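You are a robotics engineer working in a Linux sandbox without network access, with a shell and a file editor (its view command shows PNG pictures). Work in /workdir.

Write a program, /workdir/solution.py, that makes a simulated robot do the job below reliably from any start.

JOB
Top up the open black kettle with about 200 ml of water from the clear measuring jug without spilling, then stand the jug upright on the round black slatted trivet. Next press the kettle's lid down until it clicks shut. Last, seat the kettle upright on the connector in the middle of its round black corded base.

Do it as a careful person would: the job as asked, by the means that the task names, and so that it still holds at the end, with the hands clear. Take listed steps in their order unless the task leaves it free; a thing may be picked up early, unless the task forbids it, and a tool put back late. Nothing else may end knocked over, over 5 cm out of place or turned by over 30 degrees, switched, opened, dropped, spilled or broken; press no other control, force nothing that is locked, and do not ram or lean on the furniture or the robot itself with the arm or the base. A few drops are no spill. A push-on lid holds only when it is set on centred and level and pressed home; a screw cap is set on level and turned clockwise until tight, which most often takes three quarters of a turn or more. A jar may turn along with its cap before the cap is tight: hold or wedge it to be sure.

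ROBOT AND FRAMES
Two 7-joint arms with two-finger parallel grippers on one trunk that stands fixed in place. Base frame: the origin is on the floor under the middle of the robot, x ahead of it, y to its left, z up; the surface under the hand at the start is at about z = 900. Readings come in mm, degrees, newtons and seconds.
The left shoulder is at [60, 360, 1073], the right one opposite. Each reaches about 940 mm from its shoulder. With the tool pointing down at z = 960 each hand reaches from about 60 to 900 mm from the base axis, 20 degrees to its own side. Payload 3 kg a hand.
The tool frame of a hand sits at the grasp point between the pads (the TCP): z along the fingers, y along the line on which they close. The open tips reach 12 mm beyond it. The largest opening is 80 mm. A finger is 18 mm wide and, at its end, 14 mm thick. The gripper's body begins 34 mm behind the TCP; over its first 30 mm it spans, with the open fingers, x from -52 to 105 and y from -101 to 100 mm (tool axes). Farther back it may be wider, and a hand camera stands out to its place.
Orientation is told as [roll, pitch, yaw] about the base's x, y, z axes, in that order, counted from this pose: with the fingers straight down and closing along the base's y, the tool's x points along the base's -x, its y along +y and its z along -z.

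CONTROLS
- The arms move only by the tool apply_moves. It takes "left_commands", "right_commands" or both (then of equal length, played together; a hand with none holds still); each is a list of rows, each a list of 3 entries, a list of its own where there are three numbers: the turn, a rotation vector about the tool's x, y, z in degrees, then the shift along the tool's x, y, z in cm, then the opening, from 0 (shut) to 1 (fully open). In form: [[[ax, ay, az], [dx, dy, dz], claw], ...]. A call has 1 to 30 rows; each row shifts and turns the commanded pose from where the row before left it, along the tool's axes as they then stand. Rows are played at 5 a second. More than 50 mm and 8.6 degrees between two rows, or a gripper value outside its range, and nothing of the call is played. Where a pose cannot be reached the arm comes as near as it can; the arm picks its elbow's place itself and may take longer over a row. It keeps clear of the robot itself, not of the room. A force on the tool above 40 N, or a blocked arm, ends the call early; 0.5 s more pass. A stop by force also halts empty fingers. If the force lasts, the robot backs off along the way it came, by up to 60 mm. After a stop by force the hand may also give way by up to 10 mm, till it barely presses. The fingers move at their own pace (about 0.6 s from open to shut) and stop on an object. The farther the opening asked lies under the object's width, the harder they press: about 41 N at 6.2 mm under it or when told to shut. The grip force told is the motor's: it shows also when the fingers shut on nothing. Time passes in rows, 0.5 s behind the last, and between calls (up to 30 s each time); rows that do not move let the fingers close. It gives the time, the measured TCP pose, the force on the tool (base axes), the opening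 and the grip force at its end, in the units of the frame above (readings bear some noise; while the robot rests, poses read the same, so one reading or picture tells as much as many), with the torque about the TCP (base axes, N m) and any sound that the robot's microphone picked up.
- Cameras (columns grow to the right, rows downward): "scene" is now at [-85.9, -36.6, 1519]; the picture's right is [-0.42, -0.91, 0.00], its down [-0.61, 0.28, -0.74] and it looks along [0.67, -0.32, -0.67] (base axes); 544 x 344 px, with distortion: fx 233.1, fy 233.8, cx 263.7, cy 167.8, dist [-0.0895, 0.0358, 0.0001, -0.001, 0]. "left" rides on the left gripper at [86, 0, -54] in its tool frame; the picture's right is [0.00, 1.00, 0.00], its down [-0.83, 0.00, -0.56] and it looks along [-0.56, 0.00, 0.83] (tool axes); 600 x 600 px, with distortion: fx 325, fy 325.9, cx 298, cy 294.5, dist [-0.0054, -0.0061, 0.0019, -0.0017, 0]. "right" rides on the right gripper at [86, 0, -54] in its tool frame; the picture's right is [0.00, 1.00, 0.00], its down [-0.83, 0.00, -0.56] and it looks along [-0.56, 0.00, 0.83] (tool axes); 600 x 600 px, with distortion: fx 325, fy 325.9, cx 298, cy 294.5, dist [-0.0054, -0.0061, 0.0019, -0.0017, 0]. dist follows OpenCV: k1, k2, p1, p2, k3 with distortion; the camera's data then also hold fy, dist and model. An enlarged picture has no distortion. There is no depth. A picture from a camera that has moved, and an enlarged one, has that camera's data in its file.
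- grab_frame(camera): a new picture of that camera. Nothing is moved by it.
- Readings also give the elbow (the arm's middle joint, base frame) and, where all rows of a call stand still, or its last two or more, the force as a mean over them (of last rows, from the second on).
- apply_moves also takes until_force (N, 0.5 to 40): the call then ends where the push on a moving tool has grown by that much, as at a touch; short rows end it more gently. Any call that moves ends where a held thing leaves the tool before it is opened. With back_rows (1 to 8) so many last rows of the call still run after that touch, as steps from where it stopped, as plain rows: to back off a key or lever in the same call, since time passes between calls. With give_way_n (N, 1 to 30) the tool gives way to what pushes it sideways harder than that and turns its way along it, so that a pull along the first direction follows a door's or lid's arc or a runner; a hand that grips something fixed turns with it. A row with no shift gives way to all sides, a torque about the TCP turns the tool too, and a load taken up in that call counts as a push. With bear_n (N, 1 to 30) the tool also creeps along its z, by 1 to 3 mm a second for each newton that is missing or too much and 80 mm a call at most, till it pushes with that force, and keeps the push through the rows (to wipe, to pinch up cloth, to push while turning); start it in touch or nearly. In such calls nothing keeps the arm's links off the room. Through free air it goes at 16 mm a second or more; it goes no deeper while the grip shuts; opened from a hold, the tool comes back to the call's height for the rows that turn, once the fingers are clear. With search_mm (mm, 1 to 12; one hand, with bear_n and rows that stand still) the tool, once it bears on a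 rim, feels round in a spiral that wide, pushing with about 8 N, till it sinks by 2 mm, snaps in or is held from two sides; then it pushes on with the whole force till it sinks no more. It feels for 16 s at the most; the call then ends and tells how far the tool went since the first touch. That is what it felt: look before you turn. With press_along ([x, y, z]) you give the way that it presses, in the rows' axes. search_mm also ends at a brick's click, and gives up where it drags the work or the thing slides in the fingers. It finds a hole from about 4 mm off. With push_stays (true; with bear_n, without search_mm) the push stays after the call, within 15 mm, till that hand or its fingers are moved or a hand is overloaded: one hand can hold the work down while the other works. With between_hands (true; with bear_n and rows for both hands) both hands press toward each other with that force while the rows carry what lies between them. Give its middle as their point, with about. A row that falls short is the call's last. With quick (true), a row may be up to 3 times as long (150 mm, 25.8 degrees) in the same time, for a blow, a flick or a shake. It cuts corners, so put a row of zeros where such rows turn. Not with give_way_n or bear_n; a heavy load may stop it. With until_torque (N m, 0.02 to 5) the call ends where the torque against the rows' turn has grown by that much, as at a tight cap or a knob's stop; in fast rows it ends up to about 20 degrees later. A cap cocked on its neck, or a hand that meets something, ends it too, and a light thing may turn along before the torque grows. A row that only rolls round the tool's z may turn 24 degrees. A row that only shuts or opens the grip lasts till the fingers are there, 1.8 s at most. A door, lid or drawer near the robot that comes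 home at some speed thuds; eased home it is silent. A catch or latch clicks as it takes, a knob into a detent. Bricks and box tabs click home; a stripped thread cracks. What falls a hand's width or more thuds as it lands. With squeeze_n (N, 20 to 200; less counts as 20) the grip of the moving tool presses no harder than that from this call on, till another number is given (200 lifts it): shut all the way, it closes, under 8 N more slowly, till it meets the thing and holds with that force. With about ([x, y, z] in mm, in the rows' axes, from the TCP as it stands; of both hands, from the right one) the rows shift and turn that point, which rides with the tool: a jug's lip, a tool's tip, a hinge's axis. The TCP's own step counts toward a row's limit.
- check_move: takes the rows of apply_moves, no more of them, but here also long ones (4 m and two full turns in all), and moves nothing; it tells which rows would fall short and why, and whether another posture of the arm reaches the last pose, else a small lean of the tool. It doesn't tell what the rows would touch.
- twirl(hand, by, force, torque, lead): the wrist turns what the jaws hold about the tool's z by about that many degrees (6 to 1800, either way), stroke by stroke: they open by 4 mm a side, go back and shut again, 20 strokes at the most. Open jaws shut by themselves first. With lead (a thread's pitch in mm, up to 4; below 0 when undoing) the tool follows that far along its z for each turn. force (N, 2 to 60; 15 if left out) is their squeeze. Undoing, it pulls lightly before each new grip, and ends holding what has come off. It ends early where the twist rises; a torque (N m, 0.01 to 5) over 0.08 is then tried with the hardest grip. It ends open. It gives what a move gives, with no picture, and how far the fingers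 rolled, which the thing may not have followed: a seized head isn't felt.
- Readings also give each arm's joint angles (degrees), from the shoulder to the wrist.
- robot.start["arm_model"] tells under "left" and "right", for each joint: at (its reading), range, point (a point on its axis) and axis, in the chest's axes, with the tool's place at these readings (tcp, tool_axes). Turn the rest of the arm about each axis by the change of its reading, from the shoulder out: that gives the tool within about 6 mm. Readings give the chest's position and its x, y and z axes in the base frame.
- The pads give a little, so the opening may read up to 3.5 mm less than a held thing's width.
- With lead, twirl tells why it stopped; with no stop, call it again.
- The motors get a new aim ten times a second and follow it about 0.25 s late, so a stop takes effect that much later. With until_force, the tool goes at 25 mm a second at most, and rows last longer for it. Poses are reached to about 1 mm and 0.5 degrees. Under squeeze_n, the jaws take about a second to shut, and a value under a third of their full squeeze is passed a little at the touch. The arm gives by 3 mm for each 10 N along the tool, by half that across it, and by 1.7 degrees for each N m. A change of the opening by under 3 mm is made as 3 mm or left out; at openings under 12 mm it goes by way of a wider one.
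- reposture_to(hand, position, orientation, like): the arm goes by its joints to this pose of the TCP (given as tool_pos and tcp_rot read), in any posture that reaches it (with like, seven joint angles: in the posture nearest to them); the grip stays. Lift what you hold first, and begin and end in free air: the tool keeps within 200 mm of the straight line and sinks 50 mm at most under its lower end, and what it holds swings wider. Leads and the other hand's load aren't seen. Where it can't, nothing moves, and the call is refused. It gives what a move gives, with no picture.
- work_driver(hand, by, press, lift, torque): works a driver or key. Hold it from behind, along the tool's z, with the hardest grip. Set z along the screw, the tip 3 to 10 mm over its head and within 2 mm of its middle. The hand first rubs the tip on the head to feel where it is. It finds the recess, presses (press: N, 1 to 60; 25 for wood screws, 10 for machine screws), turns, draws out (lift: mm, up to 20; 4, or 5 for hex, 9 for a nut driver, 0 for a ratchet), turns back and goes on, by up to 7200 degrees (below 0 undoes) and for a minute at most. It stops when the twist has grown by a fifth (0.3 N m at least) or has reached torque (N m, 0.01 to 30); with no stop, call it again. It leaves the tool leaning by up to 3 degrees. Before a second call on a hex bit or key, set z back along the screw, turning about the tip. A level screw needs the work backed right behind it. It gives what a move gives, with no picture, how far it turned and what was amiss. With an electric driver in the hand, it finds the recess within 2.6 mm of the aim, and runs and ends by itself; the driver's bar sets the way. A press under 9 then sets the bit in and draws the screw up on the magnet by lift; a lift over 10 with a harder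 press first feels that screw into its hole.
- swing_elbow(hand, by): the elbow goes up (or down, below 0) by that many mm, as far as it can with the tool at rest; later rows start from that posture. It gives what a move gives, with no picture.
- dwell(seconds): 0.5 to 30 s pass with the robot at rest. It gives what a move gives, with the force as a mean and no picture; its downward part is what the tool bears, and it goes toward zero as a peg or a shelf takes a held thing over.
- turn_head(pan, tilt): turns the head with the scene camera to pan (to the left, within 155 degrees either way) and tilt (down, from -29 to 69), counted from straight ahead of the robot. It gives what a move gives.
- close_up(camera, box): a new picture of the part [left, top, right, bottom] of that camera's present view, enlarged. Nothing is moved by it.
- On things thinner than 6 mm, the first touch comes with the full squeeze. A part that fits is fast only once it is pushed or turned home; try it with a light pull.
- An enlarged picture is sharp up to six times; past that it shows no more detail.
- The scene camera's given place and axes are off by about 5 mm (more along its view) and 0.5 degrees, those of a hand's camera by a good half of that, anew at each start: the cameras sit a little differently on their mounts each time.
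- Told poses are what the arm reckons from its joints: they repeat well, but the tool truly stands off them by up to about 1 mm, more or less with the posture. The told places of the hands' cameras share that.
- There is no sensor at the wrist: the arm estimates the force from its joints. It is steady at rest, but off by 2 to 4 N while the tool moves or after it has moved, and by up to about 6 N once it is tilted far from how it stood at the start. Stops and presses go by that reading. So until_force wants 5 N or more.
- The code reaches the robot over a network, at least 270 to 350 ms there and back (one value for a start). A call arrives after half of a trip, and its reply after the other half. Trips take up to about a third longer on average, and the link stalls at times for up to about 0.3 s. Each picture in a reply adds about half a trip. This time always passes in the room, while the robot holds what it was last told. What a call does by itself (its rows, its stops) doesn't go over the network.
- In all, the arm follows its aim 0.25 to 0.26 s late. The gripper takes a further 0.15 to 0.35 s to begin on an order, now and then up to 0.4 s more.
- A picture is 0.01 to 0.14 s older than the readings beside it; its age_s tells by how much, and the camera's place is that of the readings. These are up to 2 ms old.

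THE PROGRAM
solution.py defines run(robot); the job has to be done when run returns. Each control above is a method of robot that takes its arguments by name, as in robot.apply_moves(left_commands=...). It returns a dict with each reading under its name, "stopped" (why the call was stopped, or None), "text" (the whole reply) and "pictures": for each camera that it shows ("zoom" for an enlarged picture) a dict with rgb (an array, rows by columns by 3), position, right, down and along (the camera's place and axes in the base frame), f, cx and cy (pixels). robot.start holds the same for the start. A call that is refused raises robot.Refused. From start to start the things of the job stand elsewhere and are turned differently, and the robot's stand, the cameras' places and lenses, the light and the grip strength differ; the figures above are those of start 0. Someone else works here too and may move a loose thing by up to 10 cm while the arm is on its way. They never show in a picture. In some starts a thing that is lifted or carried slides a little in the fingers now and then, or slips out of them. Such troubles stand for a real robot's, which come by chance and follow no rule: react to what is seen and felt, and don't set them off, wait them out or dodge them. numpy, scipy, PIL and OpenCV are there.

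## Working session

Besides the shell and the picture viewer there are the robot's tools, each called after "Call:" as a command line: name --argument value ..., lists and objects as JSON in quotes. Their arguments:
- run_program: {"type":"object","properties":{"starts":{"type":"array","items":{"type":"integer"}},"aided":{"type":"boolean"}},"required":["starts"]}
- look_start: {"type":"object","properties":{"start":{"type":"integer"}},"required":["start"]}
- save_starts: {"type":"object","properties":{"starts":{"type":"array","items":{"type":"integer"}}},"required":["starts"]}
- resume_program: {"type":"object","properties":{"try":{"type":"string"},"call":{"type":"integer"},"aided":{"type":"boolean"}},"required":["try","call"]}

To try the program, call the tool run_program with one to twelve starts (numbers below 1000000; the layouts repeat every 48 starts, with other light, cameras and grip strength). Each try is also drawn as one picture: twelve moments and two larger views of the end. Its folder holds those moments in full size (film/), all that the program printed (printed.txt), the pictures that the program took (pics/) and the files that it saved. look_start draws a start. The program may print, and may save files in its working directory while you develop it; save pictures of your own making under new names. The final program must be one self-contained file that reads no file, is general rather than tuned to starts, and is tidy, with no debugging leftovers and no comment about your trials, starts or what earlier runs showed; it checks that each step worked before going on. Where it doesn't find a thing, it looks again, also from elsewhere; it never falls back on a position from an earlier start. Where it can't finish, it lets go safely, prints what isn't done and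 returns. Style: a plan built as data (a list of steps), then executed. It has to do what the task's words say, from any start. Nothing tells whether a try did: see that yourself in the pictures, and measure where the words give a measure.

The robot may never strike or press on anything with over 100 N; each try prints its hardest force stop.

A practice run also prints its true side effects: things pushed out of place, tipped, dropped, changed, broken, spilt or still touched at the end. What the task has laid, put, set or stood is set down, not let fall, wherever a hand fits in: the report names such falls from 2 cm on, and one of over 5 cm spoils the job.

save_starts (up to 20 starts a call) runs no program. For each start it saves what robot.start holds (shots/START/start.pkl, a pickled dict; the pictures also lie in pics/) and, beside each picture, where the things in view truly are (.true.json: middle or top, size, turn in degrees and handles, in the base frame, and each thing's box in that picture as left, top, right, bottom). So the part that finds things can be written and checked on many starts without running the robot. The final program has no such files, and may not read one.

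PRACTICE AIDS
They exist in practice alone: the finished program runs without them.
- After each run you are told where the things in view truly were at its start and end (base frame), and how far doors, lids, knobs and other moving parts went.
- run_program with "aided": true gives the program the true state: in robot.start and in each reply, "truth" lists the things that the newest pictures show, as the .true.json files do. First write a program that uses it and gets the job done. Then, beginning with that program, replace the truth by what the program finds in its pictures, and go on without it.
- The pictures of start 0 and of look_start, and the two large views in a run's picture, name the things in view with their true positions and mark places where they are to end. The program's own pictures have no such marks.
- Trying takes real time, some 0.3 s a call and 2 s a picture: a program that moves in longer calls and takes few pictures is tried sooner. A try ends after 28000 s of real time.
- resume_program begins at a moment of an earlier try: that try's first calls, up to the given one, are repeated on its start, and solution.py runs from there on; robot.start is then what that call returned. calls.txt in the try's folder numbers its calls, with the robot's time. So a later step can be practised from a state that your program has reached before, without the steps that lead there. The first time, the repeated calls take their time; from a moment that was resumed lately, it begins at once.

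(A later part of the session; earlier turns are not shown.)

View /workdir/v/m.png

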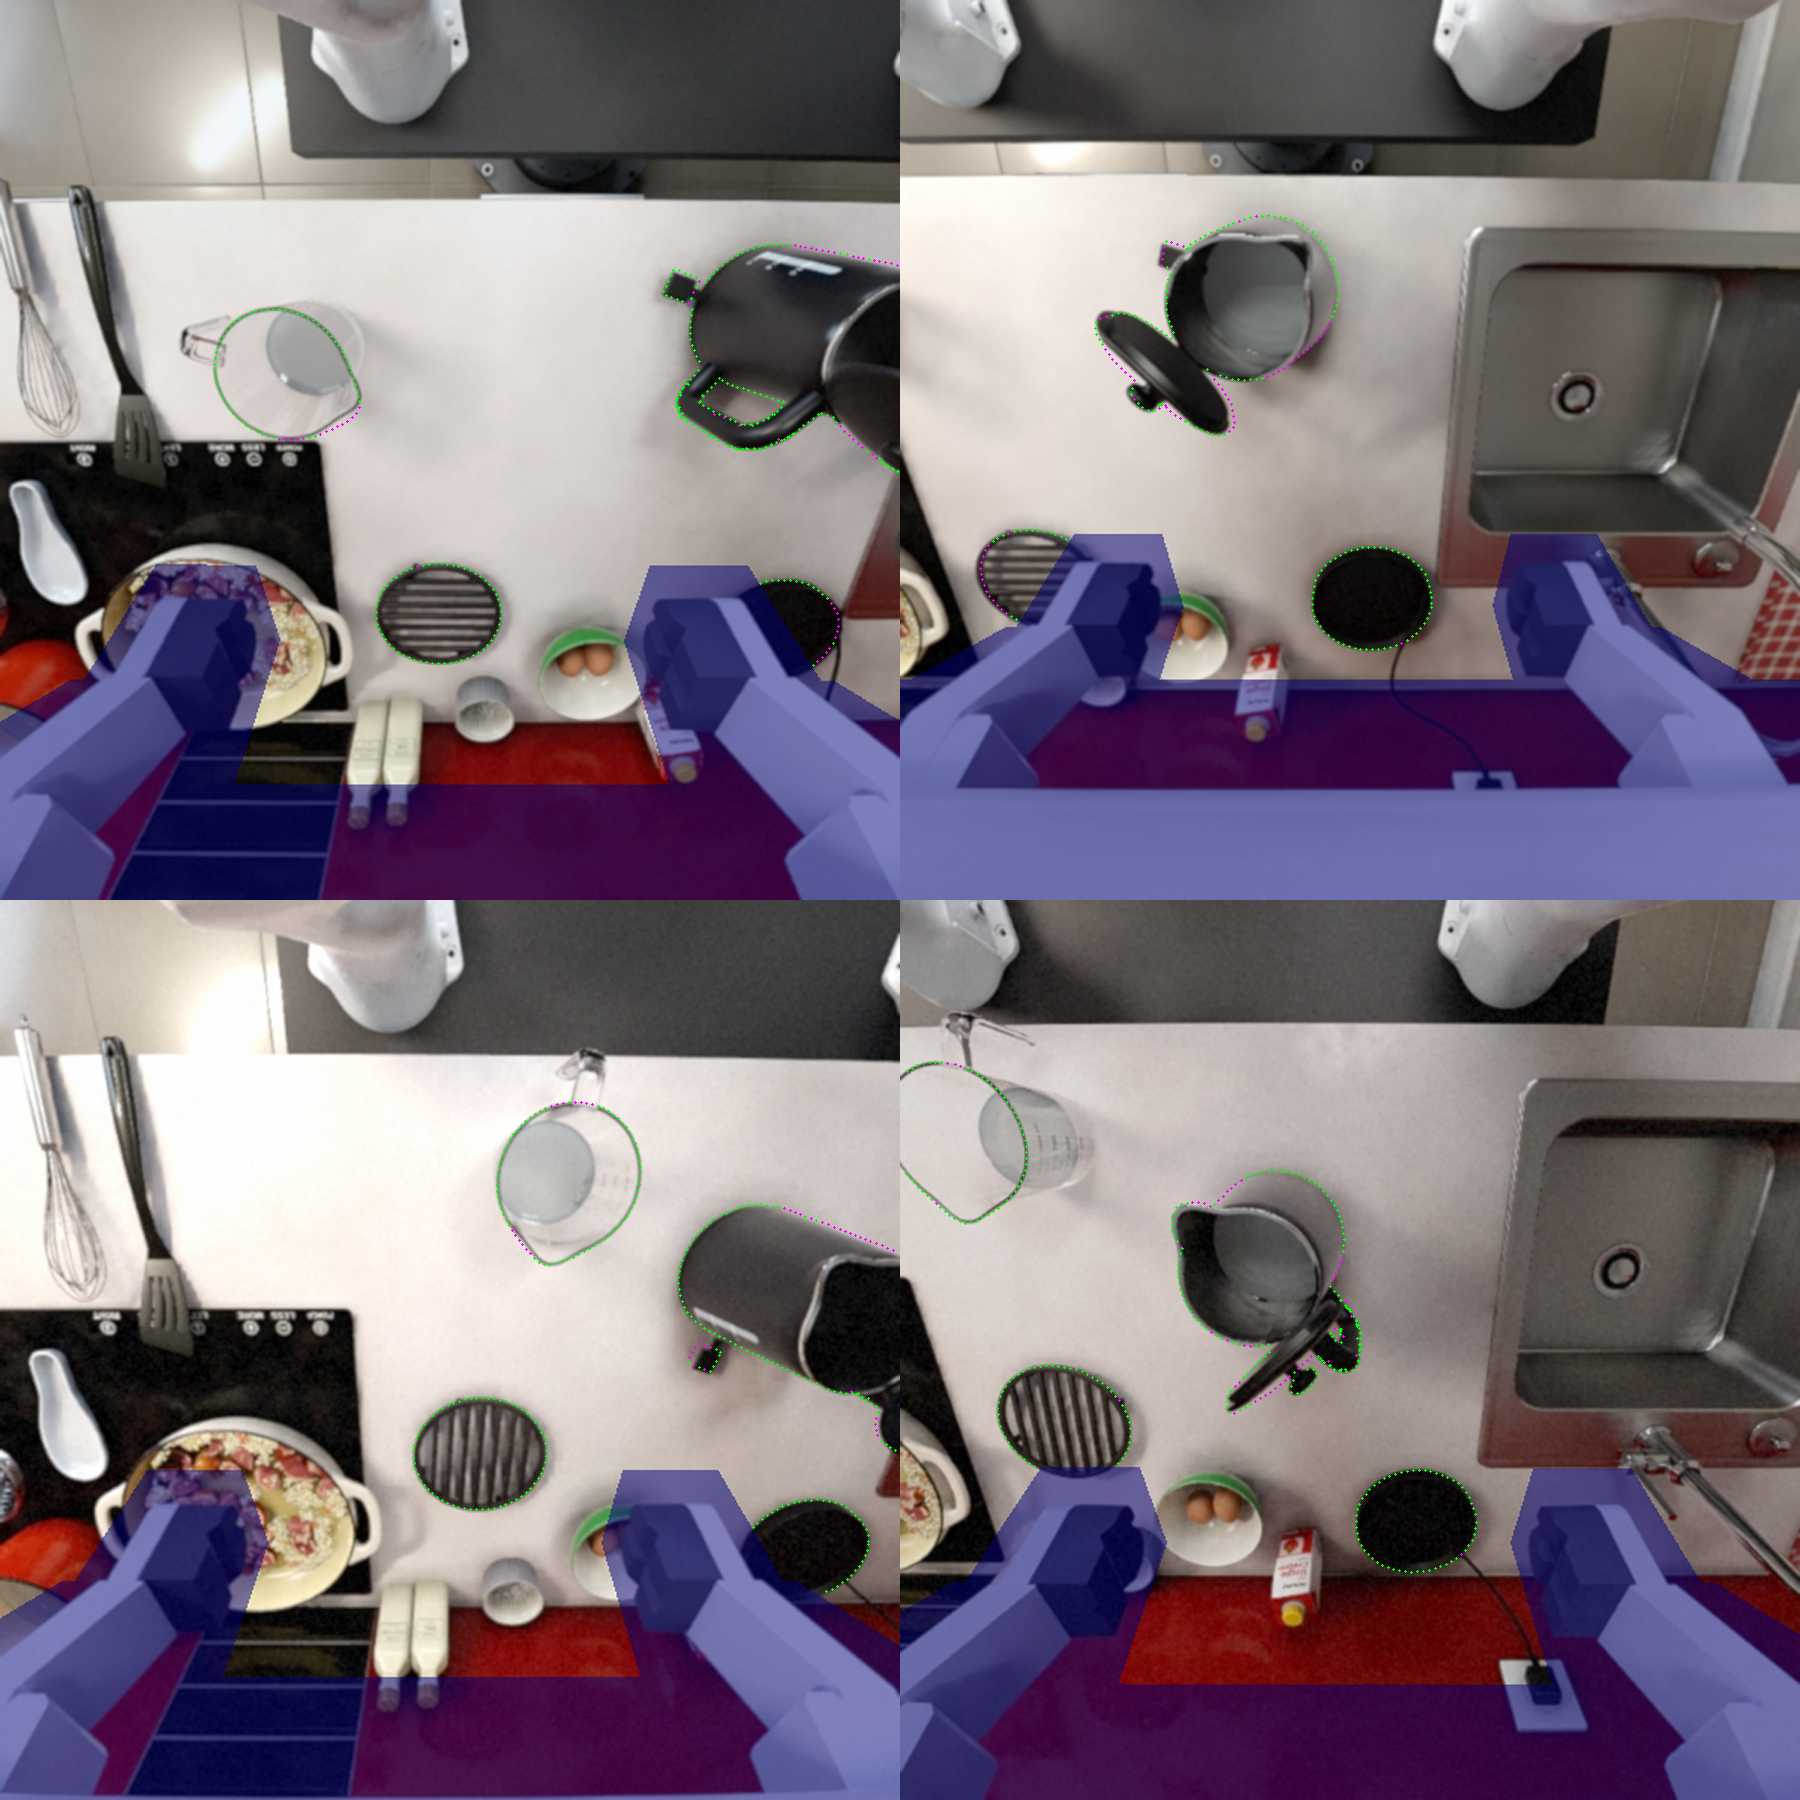

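```bash
cd /workdir; ls; wc src/*; cat src/a_geom.py src/b_arm.py
```

```text
V.py
crop.py
dev
fing0.py
fing1.py
fing2.py
fitc.py
koff.py
mont.py
pics
runs
shots
shp.py
solution.py
src
start0
tab.py
taps.json
tcan.py
tdbg.py
tdbg2.py
tplan.py
truths.py
tstage.py
tstat.py
tv1.py
v
   84   313  2224 src/a_geom.py
  180  1169  8847 src/b_arm.py
  128   784  5623 src/c_things.py
  242  1565 12480 src/d_vision.py
   90   481  4550 src/e_robot.py
   25    64  1668 src/x1.py
  749  4376 35392 total
"""Top up the kettle from the jug, stand the jug on the trivet, shut the lid, seat the kettle.

Lengths are in mm, angles in degrees, volumes in ml. A pose is a 4x4 matrix in the base frame.
A place is (x, y, z, yaw, tilt): a thing's own x points to its handle, and tilt lowers its spout.
"""
import math

import cv2
import numpy as np
from scipy.optimize import brentq
from scipy.spatial.transform import Rotation

COUNTER = 900.0
UP = np.array([0.0, 0.0, 1.0])
TOOL_DOWN = np.diag([-1.0, 1.0, -1.0])


class Trouble(Exception):
    """A step did not work out."""


# ---------------------------------------------------------------- geometry

def unit(v):
    return np.asarray(v, float) / np.linalg.norm(v, axis=-1, keepdims=True)


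def wrap(angle):
    return (angle + 180.0) % 360.0 - 180.0


def heading(angle):
    a = np.radians(angle)
    return np.stack([np.cos(a), np.sin(a), 0 * a], -1)


def bearing(v):
    return math.degrees(math.atan2(v[1], v[0]))


def about(axis, angle):
    """Rotation matrices about the x, y or z axis (0, 1, 2), for one angle or an array of them."""
    a = np.radians(angle)
    i, j = (axis + 1) % 3, (axis + 2) % 3
    r = np.zeros(np.shape(a) + (3, 3))
    r[..., axis, axis] = 1
    r[..., i, i] = r[..., j, j] = np.cos(a)
    r[..., j, i] = np.sin(a)
    r[..., i, j] = -r[..., j, i]
    return r


def pose(position, rotation=np.eye(3)):
    t = np.zeros(np.broadcast_shapes(np.shape(position)[:-1], rotation.shape[:-2]) + (4, 4))
    t[..., :3, :3], t[..., :3, 3], t[..., 3, 3] = rotation, position, 1
    return t


def pose_at(place):
    place = np.asarray(place, float)
    return pose(place[..., :3], about(2, place[..., 3]) @ about(1, -place[..., 4]))


def place_of(t):
    return np.r_[t[:3, 3], bearing(t[:3, 0]), math.degrees(math.asin(t[2, 0]))]


def moved(place, by):
    return np.r_[place[:3] + by, place[3:]]


def carry(t, points):
    """Points given in the frame t, in the frame that t is given in."""
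    return points @ np.swapaxes(t[..., :3, :3], -1, -2) + t[..., None, :3, 3]


def turn_between(a, b):
    return Rotation.from_matrix(a[:3, :3].T @ b[:3, :3]).as_rotvec(degrees=True)


def lean(t):
    return math.degrees(math.acos(min(1.0, t[2, 2])))


# ---------------------------------------------------------------- the arms
# The model is the right arm's; the left arm is its mirror image.

JOINT_LOW = np.array([-164.0, -99, -164, 6, -164, -33, -209])
JOINT_HIGH = np.array([164.0, 99, 164, 174, 164, 179, 119])
SHOULDER = np.array([60.0, -360, 1073])
UPPER_ARM = np.array([82.5, 0, 316])
FOREARM = np.array([-82.5, 0, 384])
WRIST = np.array([-88.0, 0, 207])
MIRROR = {"right": np.ones(3), "left": np.array([1.0, -1, 1])}
OTHER = {"right": "left", "left": "right"}
CAMERA_MOUNT = pose([86, 0, -54], np.array([[0, -0.8275, -0.5615], [1, 0, 0], [0, -0.5615, 0.8275]]))
# Balls (x, y, z, radius) round the hand, in the tool frame.
HAND_BALLS = np.array([[0, -62, -66, 44], [0, 0, -66, 44], [0, 62, -66, 44], [80, 0, -66, 36],
                       [0, -36, -8, 22], [0, 36, -8, 22]], float)
NO_BALLS = np.zeros((0, 4))


def mirrored(hand, t):
    m = np.r_[MIRROR[hand], 1]
    return t * m[:, None] * m


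def links(q):
    """The axes of the seven links and the places of elbow, wrist and TCP."""
    axes = [about(2, q[..., 0])]
    for i in range(1, 7):
        axes.append(axes[-1] @ about(1 if i % 2 else 2, q[..., i]))
    elbow = SHOULDER + axes[2] @ UPPER_ARM
    wrist = elbow + axes[3] @ FOREARM
    return axes, elbow, wrist, wrist + axes[5] @ WRIST


def tool_at(hand, q):
    axes, _, _, tcp = links(q)
    return mirrored(hand, pose(tcp, axes[6]))


def step_toward(hand, q, tools):
    """One least-motion step of the joints toward tool poses, as the robot makes it, and the gap it had."""
    tools = mirrored(hand, tools)
    axes, elbow, wrist, tcp = links(q)
    spin = np.stack([axes[i][..., 1 if i % 2 else 2] for i in range(7)], 1)
    arms = tcp[:, None] - np.stack([SHOULDER + 0 * tcp] * 3 + [elbow, wrist, wrist, tcp], 1)
    jacobian = np.concatenate([np.cross(spin, arms) / 1000, spin], 2)
    turn = np.cross(axes[6], tools[..., :3, :3], axis=-2).sum(-1) / 2
    gap = np.concatenate([(tools[..., :3, 3] - tcp) / 1000, turn], 1)
    pull = np.linalg.solve(np.swapaxes(jacobian, 1, 2) @ jacobian + 1e-5 * np.eye(6), gap[..., None])
    return q + np.degrees(jacobian @ pull)[..., 0], 1000 * np.linalg.norm(gap, axis=1)


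def solve(hand, q, tools):
    """Postures at the tool poses, found from the guesses q, and which of them got there."""
    for _ in range(24):
        reached, gap = step_toward(hand, q, tools)
        step = reached - q
        q = q + step * (25 / np.maximum(abs(step).max(1, keepdims=True), 25))
        q = q.clip(JOINT_LOW + 3, JOINT_HIGH - 3)
    return q, (gap < 0.5) & (abs(tool_at(hand, q) - tools)[:, :3, :3].max((1, 2)) < 0.05)


def random_postures(count):
    return np.random.default_rng(0).uniform([-130, -70, -130, 50, -140, 0, -195], [130, 70, 130, 160, 140, 165, 105],
                                            (count, 7))


def balls_in(t, balls):
    centres = carry(t, balls[:, :3])
    return np.concatenate([centres, np.broadcast_to(balls[:, 3:], centres.shape[:-1] + (1,))], -1)


def arm_balls(hand, q):
    """Balls round the links, and the tool pose."""
    axes, elbow, wrist, tcp = links(q)
    upper, lower = SHOULDER + 316 * axes[2][..., 2], wrist - 384 * axes[3][..., 2]
    flange = tcp - 207 * axes[6][..., 2]
    centres = np.stack([(SHOULDER + upper) / 2, (upper + elbow) / 2, elbow, 0.75 * lower + 0.25 * wrist,
                        (lower + wrist) / 2, 0.25 * lower + 0.75 * wrist, wrist, flange,
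                        tcp - 130 * axes[6][..., 2]], -2) * MIRROR[hand]
    radii = np.broadcast_to([70.0, 75, 90, 65, 75, 90, 90, 70, 55], centres.shape[:-1])
    return np.concatenate([centres, radii[..., None]], -1), mirrored(hand, pose(tcp, axes[6]))


def gap_to_posts(balls, posts):
    """Least distance from balls to upright cylinders (x, y, top, radius)."""
    d = balls[..., None, :3] - posts[:, :3]
    side = np.hypot(d[..., 0], d[..., 1]) - posts[:, 3]
    outside = np.hypot(np.maximum(side, 0), np.maximum(d[..., 2], 0))
    return (outside - balls[..., 3:]).min((-1, -2), initial=999)


def gap_to_balls(balls, others):
    d = np.linalg.norm(balls[..., None, :3] - others[:, :3], axis=-1)
    return (d - others[:, 3] - balls[..., 3:]).min((-1, -2), initial=999)


class Room:
    """What one arm has to keep clear of: posts by name, and the balls round the other arm."""

    def __init__(self, hand, posts, other_arm=NO_BALLS):
        self.hand, self.posts, self.other_arm = hand, posts, other_arm

    def ease(self, q, touching=(), held=None, load=NO_BALLS):
        """How much room postures leave, at the joints' limits and round the arm: under 0 there is none."""
        arm, tool = arm_balls(self.hand, q)
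        hand = balls_in(tool, np.vstack([HAND_BALLS, load]))
        everything = np.vstack([p for name, p in self.posts.items() if name != held])
        untouched = np.vstack([p for name, p in self.posts.items() if name != held and name not in touching])
        gap = np.minimum.reduce([
            gap_to_posts(arm, everything) - 10,
            gap_to_posts(hand, untouched),
            gap_to_balls(np.concatenate([arm, hand], -2), self.other_arm) - 20,
            gap_to_balls(hand, np.array([[*SHOULDER * MIRROR[self.hand], 130]])),
            (arm[..., 2] - arm[..., 3]).min(-1) - COUNTER - 20])
        joints = np.minimum(q - JOINT_LOW, JOINT_HIGH - q).min(-1) - 3
        return np.minimum.reduce([gap / 2, joints, q[..., 3] - 28])

    def postures(self, tool, touching=(), count=24):
        """A spread of postures that reach a tool pose and have room."""
        q, there = solve(self.hand, random_postures(300), tool)
        q = q[there]
        ease = self.ease(q, touching=touching)
        chosen = []
        for i in np.argsort(-ease):
            if ease[i] > 0 and all(abs(q[i] - other).max() > 9 for other in chosen):
                chosen.append(q[i])
        return chosen[:count]

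    def path(self, start, goal):
        """Postures that lead from one posture to another in straight joint moves, or None."""
        def ease_along(a, b):
            ease = self.ease(a + np.linspace(0, 1, 30)[:, None, None] * (b - a))
            return (ease - np.minimum(np.linspace(ease[0], ease[-1], 30), 12) + 3).min(0), ease.min(0)

        vias = np.vstack([(start + goal) / 2, (start + goal) / 2 + random_postures(300) * 0.4 - [0, 0, 0, 45, 0, 30, -18],
                          random_postures(300)])
        (a, b), (c, d) = ease_along(start, vias), ease_along(vias, goal)
        ends = min(self.ease(start), self.ease(goal))
        good = (np.minimum(b, d) >= min(ends - 1, 8)) & (self.ease(vias) > min(ends, 8))
        length = np.linalg.norm(vias - start, axis=1) + np.linalg.norm(vias - goal, axis=1)
        return [vias[good][length[good].argmin()], goal] if good.any() else None


def best_route(room, starts, first, legs, width=60):
    """The start posture and the way points, leg by leg, that leave the most room.

    The tool rides at leg["grip"] on a frame that goes from place to place, beginning at `first`.
    leg["ways"](place) lists the ways on from a place. Returns (score, posture, ways) or None.
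    """
    beam = [(20.0, 0.0, q, q, np.asarray(first, float), []) for q in starts]
    for leg in legs:
        trials = [(entry, np.array(way, float)) for entry in beam for way in leg["ways"](entry[4])]
        if not trials:
            return None
        ease, cost, q = (np.array([entry[i] for entry, _ in trials]) for i in (0, 1, 3))
        points = np.array([np.vstack([entry[4], way]) for entry, way in trials])
        alive = np.arange(len(trials))
        for k in range(1, points.shape[1]):
            span = points[:, k] - points[:, k - 1]
            length = np.maximum(np.linalg.norm(span[:, :3], axis=1) / 45, abs(span[:, 3:]).max(1) / 9)
            steps = np.ceil(length).astype(int)
            for i in range(1, steps.max() + 1):
                go = alive[steps[alive] >= i]
                if not len(go):
                    break
                tools = pose_at(points[go, k - 1] + span[go] * (i / steps[go])[:, None]) @ leg["grip"]
                reached = step_toward(room.hand, q[go], tools)[0]
                reached, gap = step_toward(room.hand, reached, tools)
                jump = abs(reached - q[go]).max(1)
                here = room.ease(reached, leg["touching"], leg["held"], leg["load"])
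                ease[go] = np.minimum.reduce([ease[go], here, 40 - gap, 45 - jump])
                cost[go] += jump / 150
                q[go] = reached
                alive = alive[ease[alive] > 0]
        best = alive[np.argsort((cost - ease)[alive])[:width]]
        beam = [(ease[i], cost[i], trials[i][0][2], q[i], points[i, -1], trials[i][0][5] + [points[i, 1:]])
                for i in best]
    return (beam[0][0] - beam[0][1], beam[0][2], beam[0][5]) if beam else None
```

```bash
cd /workdir; cat src/c_things.py src/e_robot.py src/x1.py
```

```text
# ---------------------------------------------------------------- the things and the ways to handle them

JUG_LIP = np.array([-72.5, 0.0, 145.0])
KETTLE_RIM = 196.0
TRIVET_TOP = COUNTER + 18
KETTLE_SEAT = 19.0
# Upright cylinders (x, y, top, radius) round each thing, in its own frame.
POSTS = {
    "jug": [[0, 0, 145, 62], [-55, 0, 145, 20], [85, 0, 137, 20]],
    "kettle": [[0, 0, 200, 74], [-62, 0, 198, 20], [112, 0, 190, 28], [52, -97, 40, 18]],
    "open lid": [[58, -42, 296, 16], [58, 0, 316, 24], [58, 42, 296, 16]],
    "trivet": [[0, 0, 18, 90]],
    "base": [[0, 0, 24, 90]],
}
# Balls (x, y, z, radius) round what is carried, in its own frame.
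BALLS = {"jug": np.array([[0, 0, 45, 62], [0, 0, 105, 68], [95, 0, 45, 22]], float),
         "kettle": np.array([[0, 0, 55, 86], [0, 0, 145, 80], [120, 0, 60, 25], [52, -97, 22, 20]], float)}
REACH_IN = 60.0


def room_posts(things, lid_open):
    """Posts round the things, the robot's mast, and the stretches where taller kitchen things stand."""
    posts = {}
    for name, t in things.items():
        own = POSTS[name] + (POSTS["open lid"] if name == "kettle" and lid_open else [])
        posts[name] = balls_in(t, np.array(own, float))
    x, y = things["base"][:2, 3]
    tap = max(540.0, y + 230)
    posts["mast"] = np.array([[-110, 0, 1650, 110]], float)
    posts["tap"] = np.array([[a, tap + 90, 1255, 100] for a in (560, 680, 800)], float)
    posts["back row"] = np.array([[max(x + 60, 930), y - b, 1110, 70] for b in range(230, 1000, 110)], float)
    posts["wall"] = np.array([[max(x + 90, 950) + 5000, 0, 3000, 5000]], float)
    return posts


def handle_grip(pitch):
    """The tool across the top bar of the jug's handle, with the camera over the jug."""
    return pose([79, 0, 129], about(1, pitch) @ TOOL_DOWN)


def pinch_grip(x, z, pitch, turned):
    """The tool across a handle, leaning away from the body by the pitch."""
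    return pose([x, 0, z], about(1, pitch) @ TOOL_DOWN @ about(2, 180 * turned))


def side_grip(angle):
    """The tool level, one finger through the kettle's handle and one over it, with the camera outward."""
    z, x = -heading(angle), heading(angle - 90 * np.sign(angle))
    return pose([88, 0, 178], np.column_stack([x, np.cross(z, x), z]))


def backed(place, grip, distance):
    """The place at which the tool has drawn back along its fingers."""
    return moved(place, -distance * (pose_at(place) @ grip)[:3, 2])


def jug_at_lip(lip, yaw, tilt):
    return np.r_[lip - pose_at([0, 0, 0, yaw, tilt])[:3, :3] @ JUG_LIP, yaw, tilt]


def pouring_place(kettle, yaw, tilt):
    """The tilted jug with its lip over the kettle's mouth, as low as its wall allows and away from the lid."""
    aside = kettle[:3, :3] @ [-14 * abs(math.sin(math.radians(yaw - place_of(kettle)[3]))), 0, 0]
    out = np.interp(tilt, [0, 35, 48], [70, 35, 22])
    over = np.interp(tilt, [0, 35, 48, 60, 72], [165, 85, 52, 36, 26])
    return jug_at_lip(kettle[:3, 3] + aside + out * heading(yaw) + (KETTLE_RIM + over) * UP, yaw, tilt)


def nearby_turns(start, goal):
    """The goal yaw, reached from the start yaw one way round or the other."""
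    short = wrap(goal - start)
    return [start + short] + ([start + short - 360 * np.sign(short)] if abs(short) > 90 else [])


def ways_to_kettle(kettle, place):
    spout = place_of(kettle)[3] + 180
    for offset in range(-90, 91, 15):
        for yaw in nearby_turns(place[3], spout + offset):
            ready = pouring_place(kettle, yaw, 20)
            for z in (ready[2], COUNTER + 350):
                yield [np.r_[place[:2], z, place[3], 20], np.r_[ready[:2], z, ready[3:]], ready]


def ways_to_pour(kettle, place):
    yield [pouring_place(kettle, place[3], tilt) for tilt in (35, 48, 60, 80, 48, 20)]


def ways_to_trivet(trivet, place):
    for turn in range(-180, 181, 30):
        for z in (place[2], COUNTER + 350):
            goal = np.r_[trivet[:2, 3], z, place[3] + turn, 0]
            yield [np.r_[place[:2], z, place[3:]], goal, np.r_[goal[:2], TRIVET_TOP + 45, goal[3:]]]


def ways_to_base(base, place):
    for turn in range(-240, 241, 12):
        goal = np.r_[base[:2, 3], base[2, 3] + KETTLE_SEAT + 35, place[3] + turn, 0]
        for way, turned in ((0.5, 0.5), (0.3, 0.8), (0.7, 0.3)):
            yield [place + (goal - place) * [way, way, 1, turned, 1], goal]


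def leg(ways, grip, held=None, touching=(), balls=None):
    balls = BALLS.get(held, NO_BALLS) if balls is None else balls
    return {"ways": ways, "grip": grip, "held": held, "touching": touching,
            "load": balls_in(np.linalg.inv(grip), balls)}


def jug_legs(things, grip):
    kettle, trivet = things["kettle"], things["trivet"]
    return [
        leg(lambda p: [[backed(p, grip, -REACH_IN)]], grip, touching=["jug"]),
        leg(lambda p: [[moved(p, 40 * UP)]], grip, "jug", balls=NO_BALLS),
        leg(lambda p: ways_to_kettle(kettle, p), grip, "jug"),
        leg(lambda p: ways_to_pour(kettle, p), grip, "jug", balls=NO_BALLS),
        leg(lambda p: ways_to_trivet(trivet, p), grip, "jug", ["trivet"]),
        leg(lambda p: [[moved(p, -45 * UP), backed(moved(p, -45 * UP), grip, REACH_IN)]], grip, "jug", balls=NO_BALLS),
    ]


def kettle_legs(things, grip):
    return [
        leg(lambda p: [[backed(p, grip, -REACH_IN)]], grip, touching=["kettle"]),
        leg(lambda p: [[moved(p, 40 * UP)]], grip, "kettle", balls=NO_BALLS),
        leg(lambda p: ways_to_base(things["base"], p), grip, "kettle", ["base", "wall"]),
        leg(lambda p: [[moved(p, -35 * UP), backed(moved(p, -35 * UP), grip, REACH_IN)]], grip, "kettle", balls=NO_BALLS),
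    ]


# ---------------------------------------------------------------- the robot

class Body:
    """The robot's moves, each checked for having come about."""

    def __init__(self, robot):
        self.robot, self.reply = robot, robot.start
        self.claw = {"left": 1.0, "right": 1.0}

    def call(self, name, **arguments):
        try:
            reply = getattr(self.robot, name)(**arguments)
        except self.robot.Refused as refusal:
            raise Trouble(f"{name} was refused: {refusal}")
        if "left_tool_pos" in reply:
            self.reply = reply
        return reply

    def joints(self, hand):
        return np.array(self.reply[hand + "_joint angles"], float)

    def tool(self, hand):
        turn = Rotation.from_euler("xyz", self.reply[hand + "_tcp_rot"], degrees=True).as_matrix()
        return pose(self.reply[hand + "_tool_pos"], turn @ TOOL_DOWN)

    def width(self, hand):
        return self.reply[hand + "_grip_width"]

    def play(self, hand, tools, **options):
        """Plays one row for each tool pose. Returns whether a touch that was asked for ended it."""
        chain = np.array([self.tool(hand), *tools])
        rows = [[turn_between(np.eye(4), d).tolist(), (d[:3, 3] / 10).tolist(), self.claw[hand]]
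                for d in np.linalg.inv(chain[:-1]) @ chain[1:]]
        for i in range(0, len(rows), 30):
            reply = self.call("apply_moves", **{hand + "_commands": rows[i:i + 30]}, **options)
            if "out of reach" in reply["text"]:
                raise Trouble(f"the {hand} hand fell short")
            if reply["stopped"]:
                if "until_force" in options and "asked" in reply["text"]:
                    return True
                raise Trouble(f"the {hand} hand was stopped: {reply['stopped']}")
        return False

    def follow(self, hand, grip, places, speed=25.0, **options):
        """Takes the frame that the tool rides on through places, at up to `speed` mm a row."""
        start = self.tool(hand) @ np.linalg.inv(grip)
        points = np.vstack([place_of(start), places])
        points[0, 3] = points[1, 3] + wrap(points[0, 3] - points[1, 3])
        fine = np.vstack([points[:1]] + [np.linspace(a, b, 25)[1:] for a, b in zip(points, points[1:])])
        tools = pose_at(fine) @ grip
        shifts = np.linalg.norm(np.diff(tools[:, :3, 3], axis=0), axis=1)
        turns = np.linalg.norm(np.diff(fine[:, 3:], axis=0), axis=1)
        along = np.r_[0, np.cumsum(np.maximum(shifts, 5.5 * turns) + 1e-9)]
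        roll = turn_between(pose_at(points[0]), start)
        count = math.ceil(max(along[-1], 5.5 * np.linalg.norm(roll)) / speed) + 2
        calls = math.ceil(count / 28)
        count = math.ceil(count / calls) + 2
        pace = np.minimum(np.minimum(np.arange(1, count + 1), np.arange(count, 0, -1)), 3)
        for k in range(calls):
            share = (k + np.cumsum(pace) / pace.sum()) / calls
            frames = pose_at(np.column_stack([np.interp(share * along[-1], along, c) for c in fine.T]))
            frames[:, :3, :3] = frames[:, :3, :3] @ Rotation.from_rotvec(np.outer(1 - share, roll), True).as_matrix()
            if self.play(hand, frames @ grip, **options):
                return True
        return False

    def shift(self, hand, by, speed=15.0, **options):
        count = math.ceil(np.linalg.norm(by) / speed)
        return self.play(hand, [pose(by * (i + 1) / count) @ self.tool(hand) for i in range(count)], **options)

    def set_claw(self, hand, opening):
        self.claw[hand] = opening
        self.play(hand, [self.tool(hand)] * 2)

    def take_posture(self, room, goal):
        """Goes to a posture by the joints, in stretches short enough to stay on the path that was checked."""
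        path = room.path(self.joints(room.hand), goal)
        if path is None:
            raise Trouble(f"no free way for the {room.hand} arm")
        for end in path:
            start = self.joints(room.hand)
            for q in np.linspace(start, end, math.ceil(abs(end - start).max() / 50 + 1e-6) + 1)[1:]:
                tool = tool_at(room.hand, q)
                angles = Rotation.from_matrix(tool[:3, :3] @ TOOL_DOWN).as_euler("xyz", degrees=True)
                reply = self.call("reposture_to", hand=room.hand, position=tool[:3, 3].tolist(),
                                  orientation=angles.tolist(), like=q.tolist())
                if reply["stopped"] or abs(self.joints(room.hand) - q).max() > 25:
                    raise Trouble(f"the {room.hand} arm did not get to its posture")


import pickle
np.set_printoptions(suppress=True,precision=1,linewidth=200)
def true_things(r):
    T={t['name']:t for t in r['truth']};o={}
    for n,k,off in(('jug','measuring jug',19),('kettle','kettle',28.6)):
        if k in T: o[n]=pose_at(np.r_[np.array(T[k]['centre'][:2])-off*heading(T[k]['yaw'])[:2],T[k]['foot_top_z'][0],T[k]['yaw'],0])
    for n,k in(('trivet','trivet'),('base','kettle base')):
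        if k in T: o[n]=pose(np.r_[T[k].get('top',T[k].get('centre'))[:2],900])
    return o
def run(robot):
    b=Body(robot);T=true_things(robot.start);out={'truth':robot.start['truth'],'start':robot.start['pictures']}
    def room(h): 
        a,t=arm_balls(OTHER[h],b.joints(OTHER[h]));return Room(h,room_posts(T,True),np.vstack([a,balls_in(t,HAND_BALLS)]))
    def go(h,tool):
        r=room(h);qs=r.postures(tool);q=min(qs,key=lambda q:np.linalg.norm(q-b.joints(h)));t=b.reply['t']
        b.take_posture(r,q);print(h,q,b.joints(h)-q,b.reply['t']-t)
    def snap(k,c): out[k]=b.call('grab_frame',camera=c)['pictures'][c];out[k]['width']=b.width(c) if c!='scene' else 0;out[k]['tool']=b.tool(c) if c!='scene' else 0;out[k]['q']=(b.joints('left'),b.joints('right'))
    go('right',pose([340,-290,1400],about(1,12)@TOOL_DOWN));snap('r','right')
    go('left',pose([370,150,1430],about(1,12)@TOOL_DOWN));snap('l','left')
    if abs(robot.start['left_tool_pos'][0]-464.4)<.2:
        go('right',pose([480,-250,1200],about(1,25)@TOOL_DOWN))
        for w in(1,.7,.4,.15):
            b.set_claw('right',w);b.call('dwell',seconds=1);snap('f%g'%w,'right')
        b.call('turn_head',pan=-25,tilt=0);snap('hood','scene')
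    pickle.dump(out,open('data.pkl','wb'))
```

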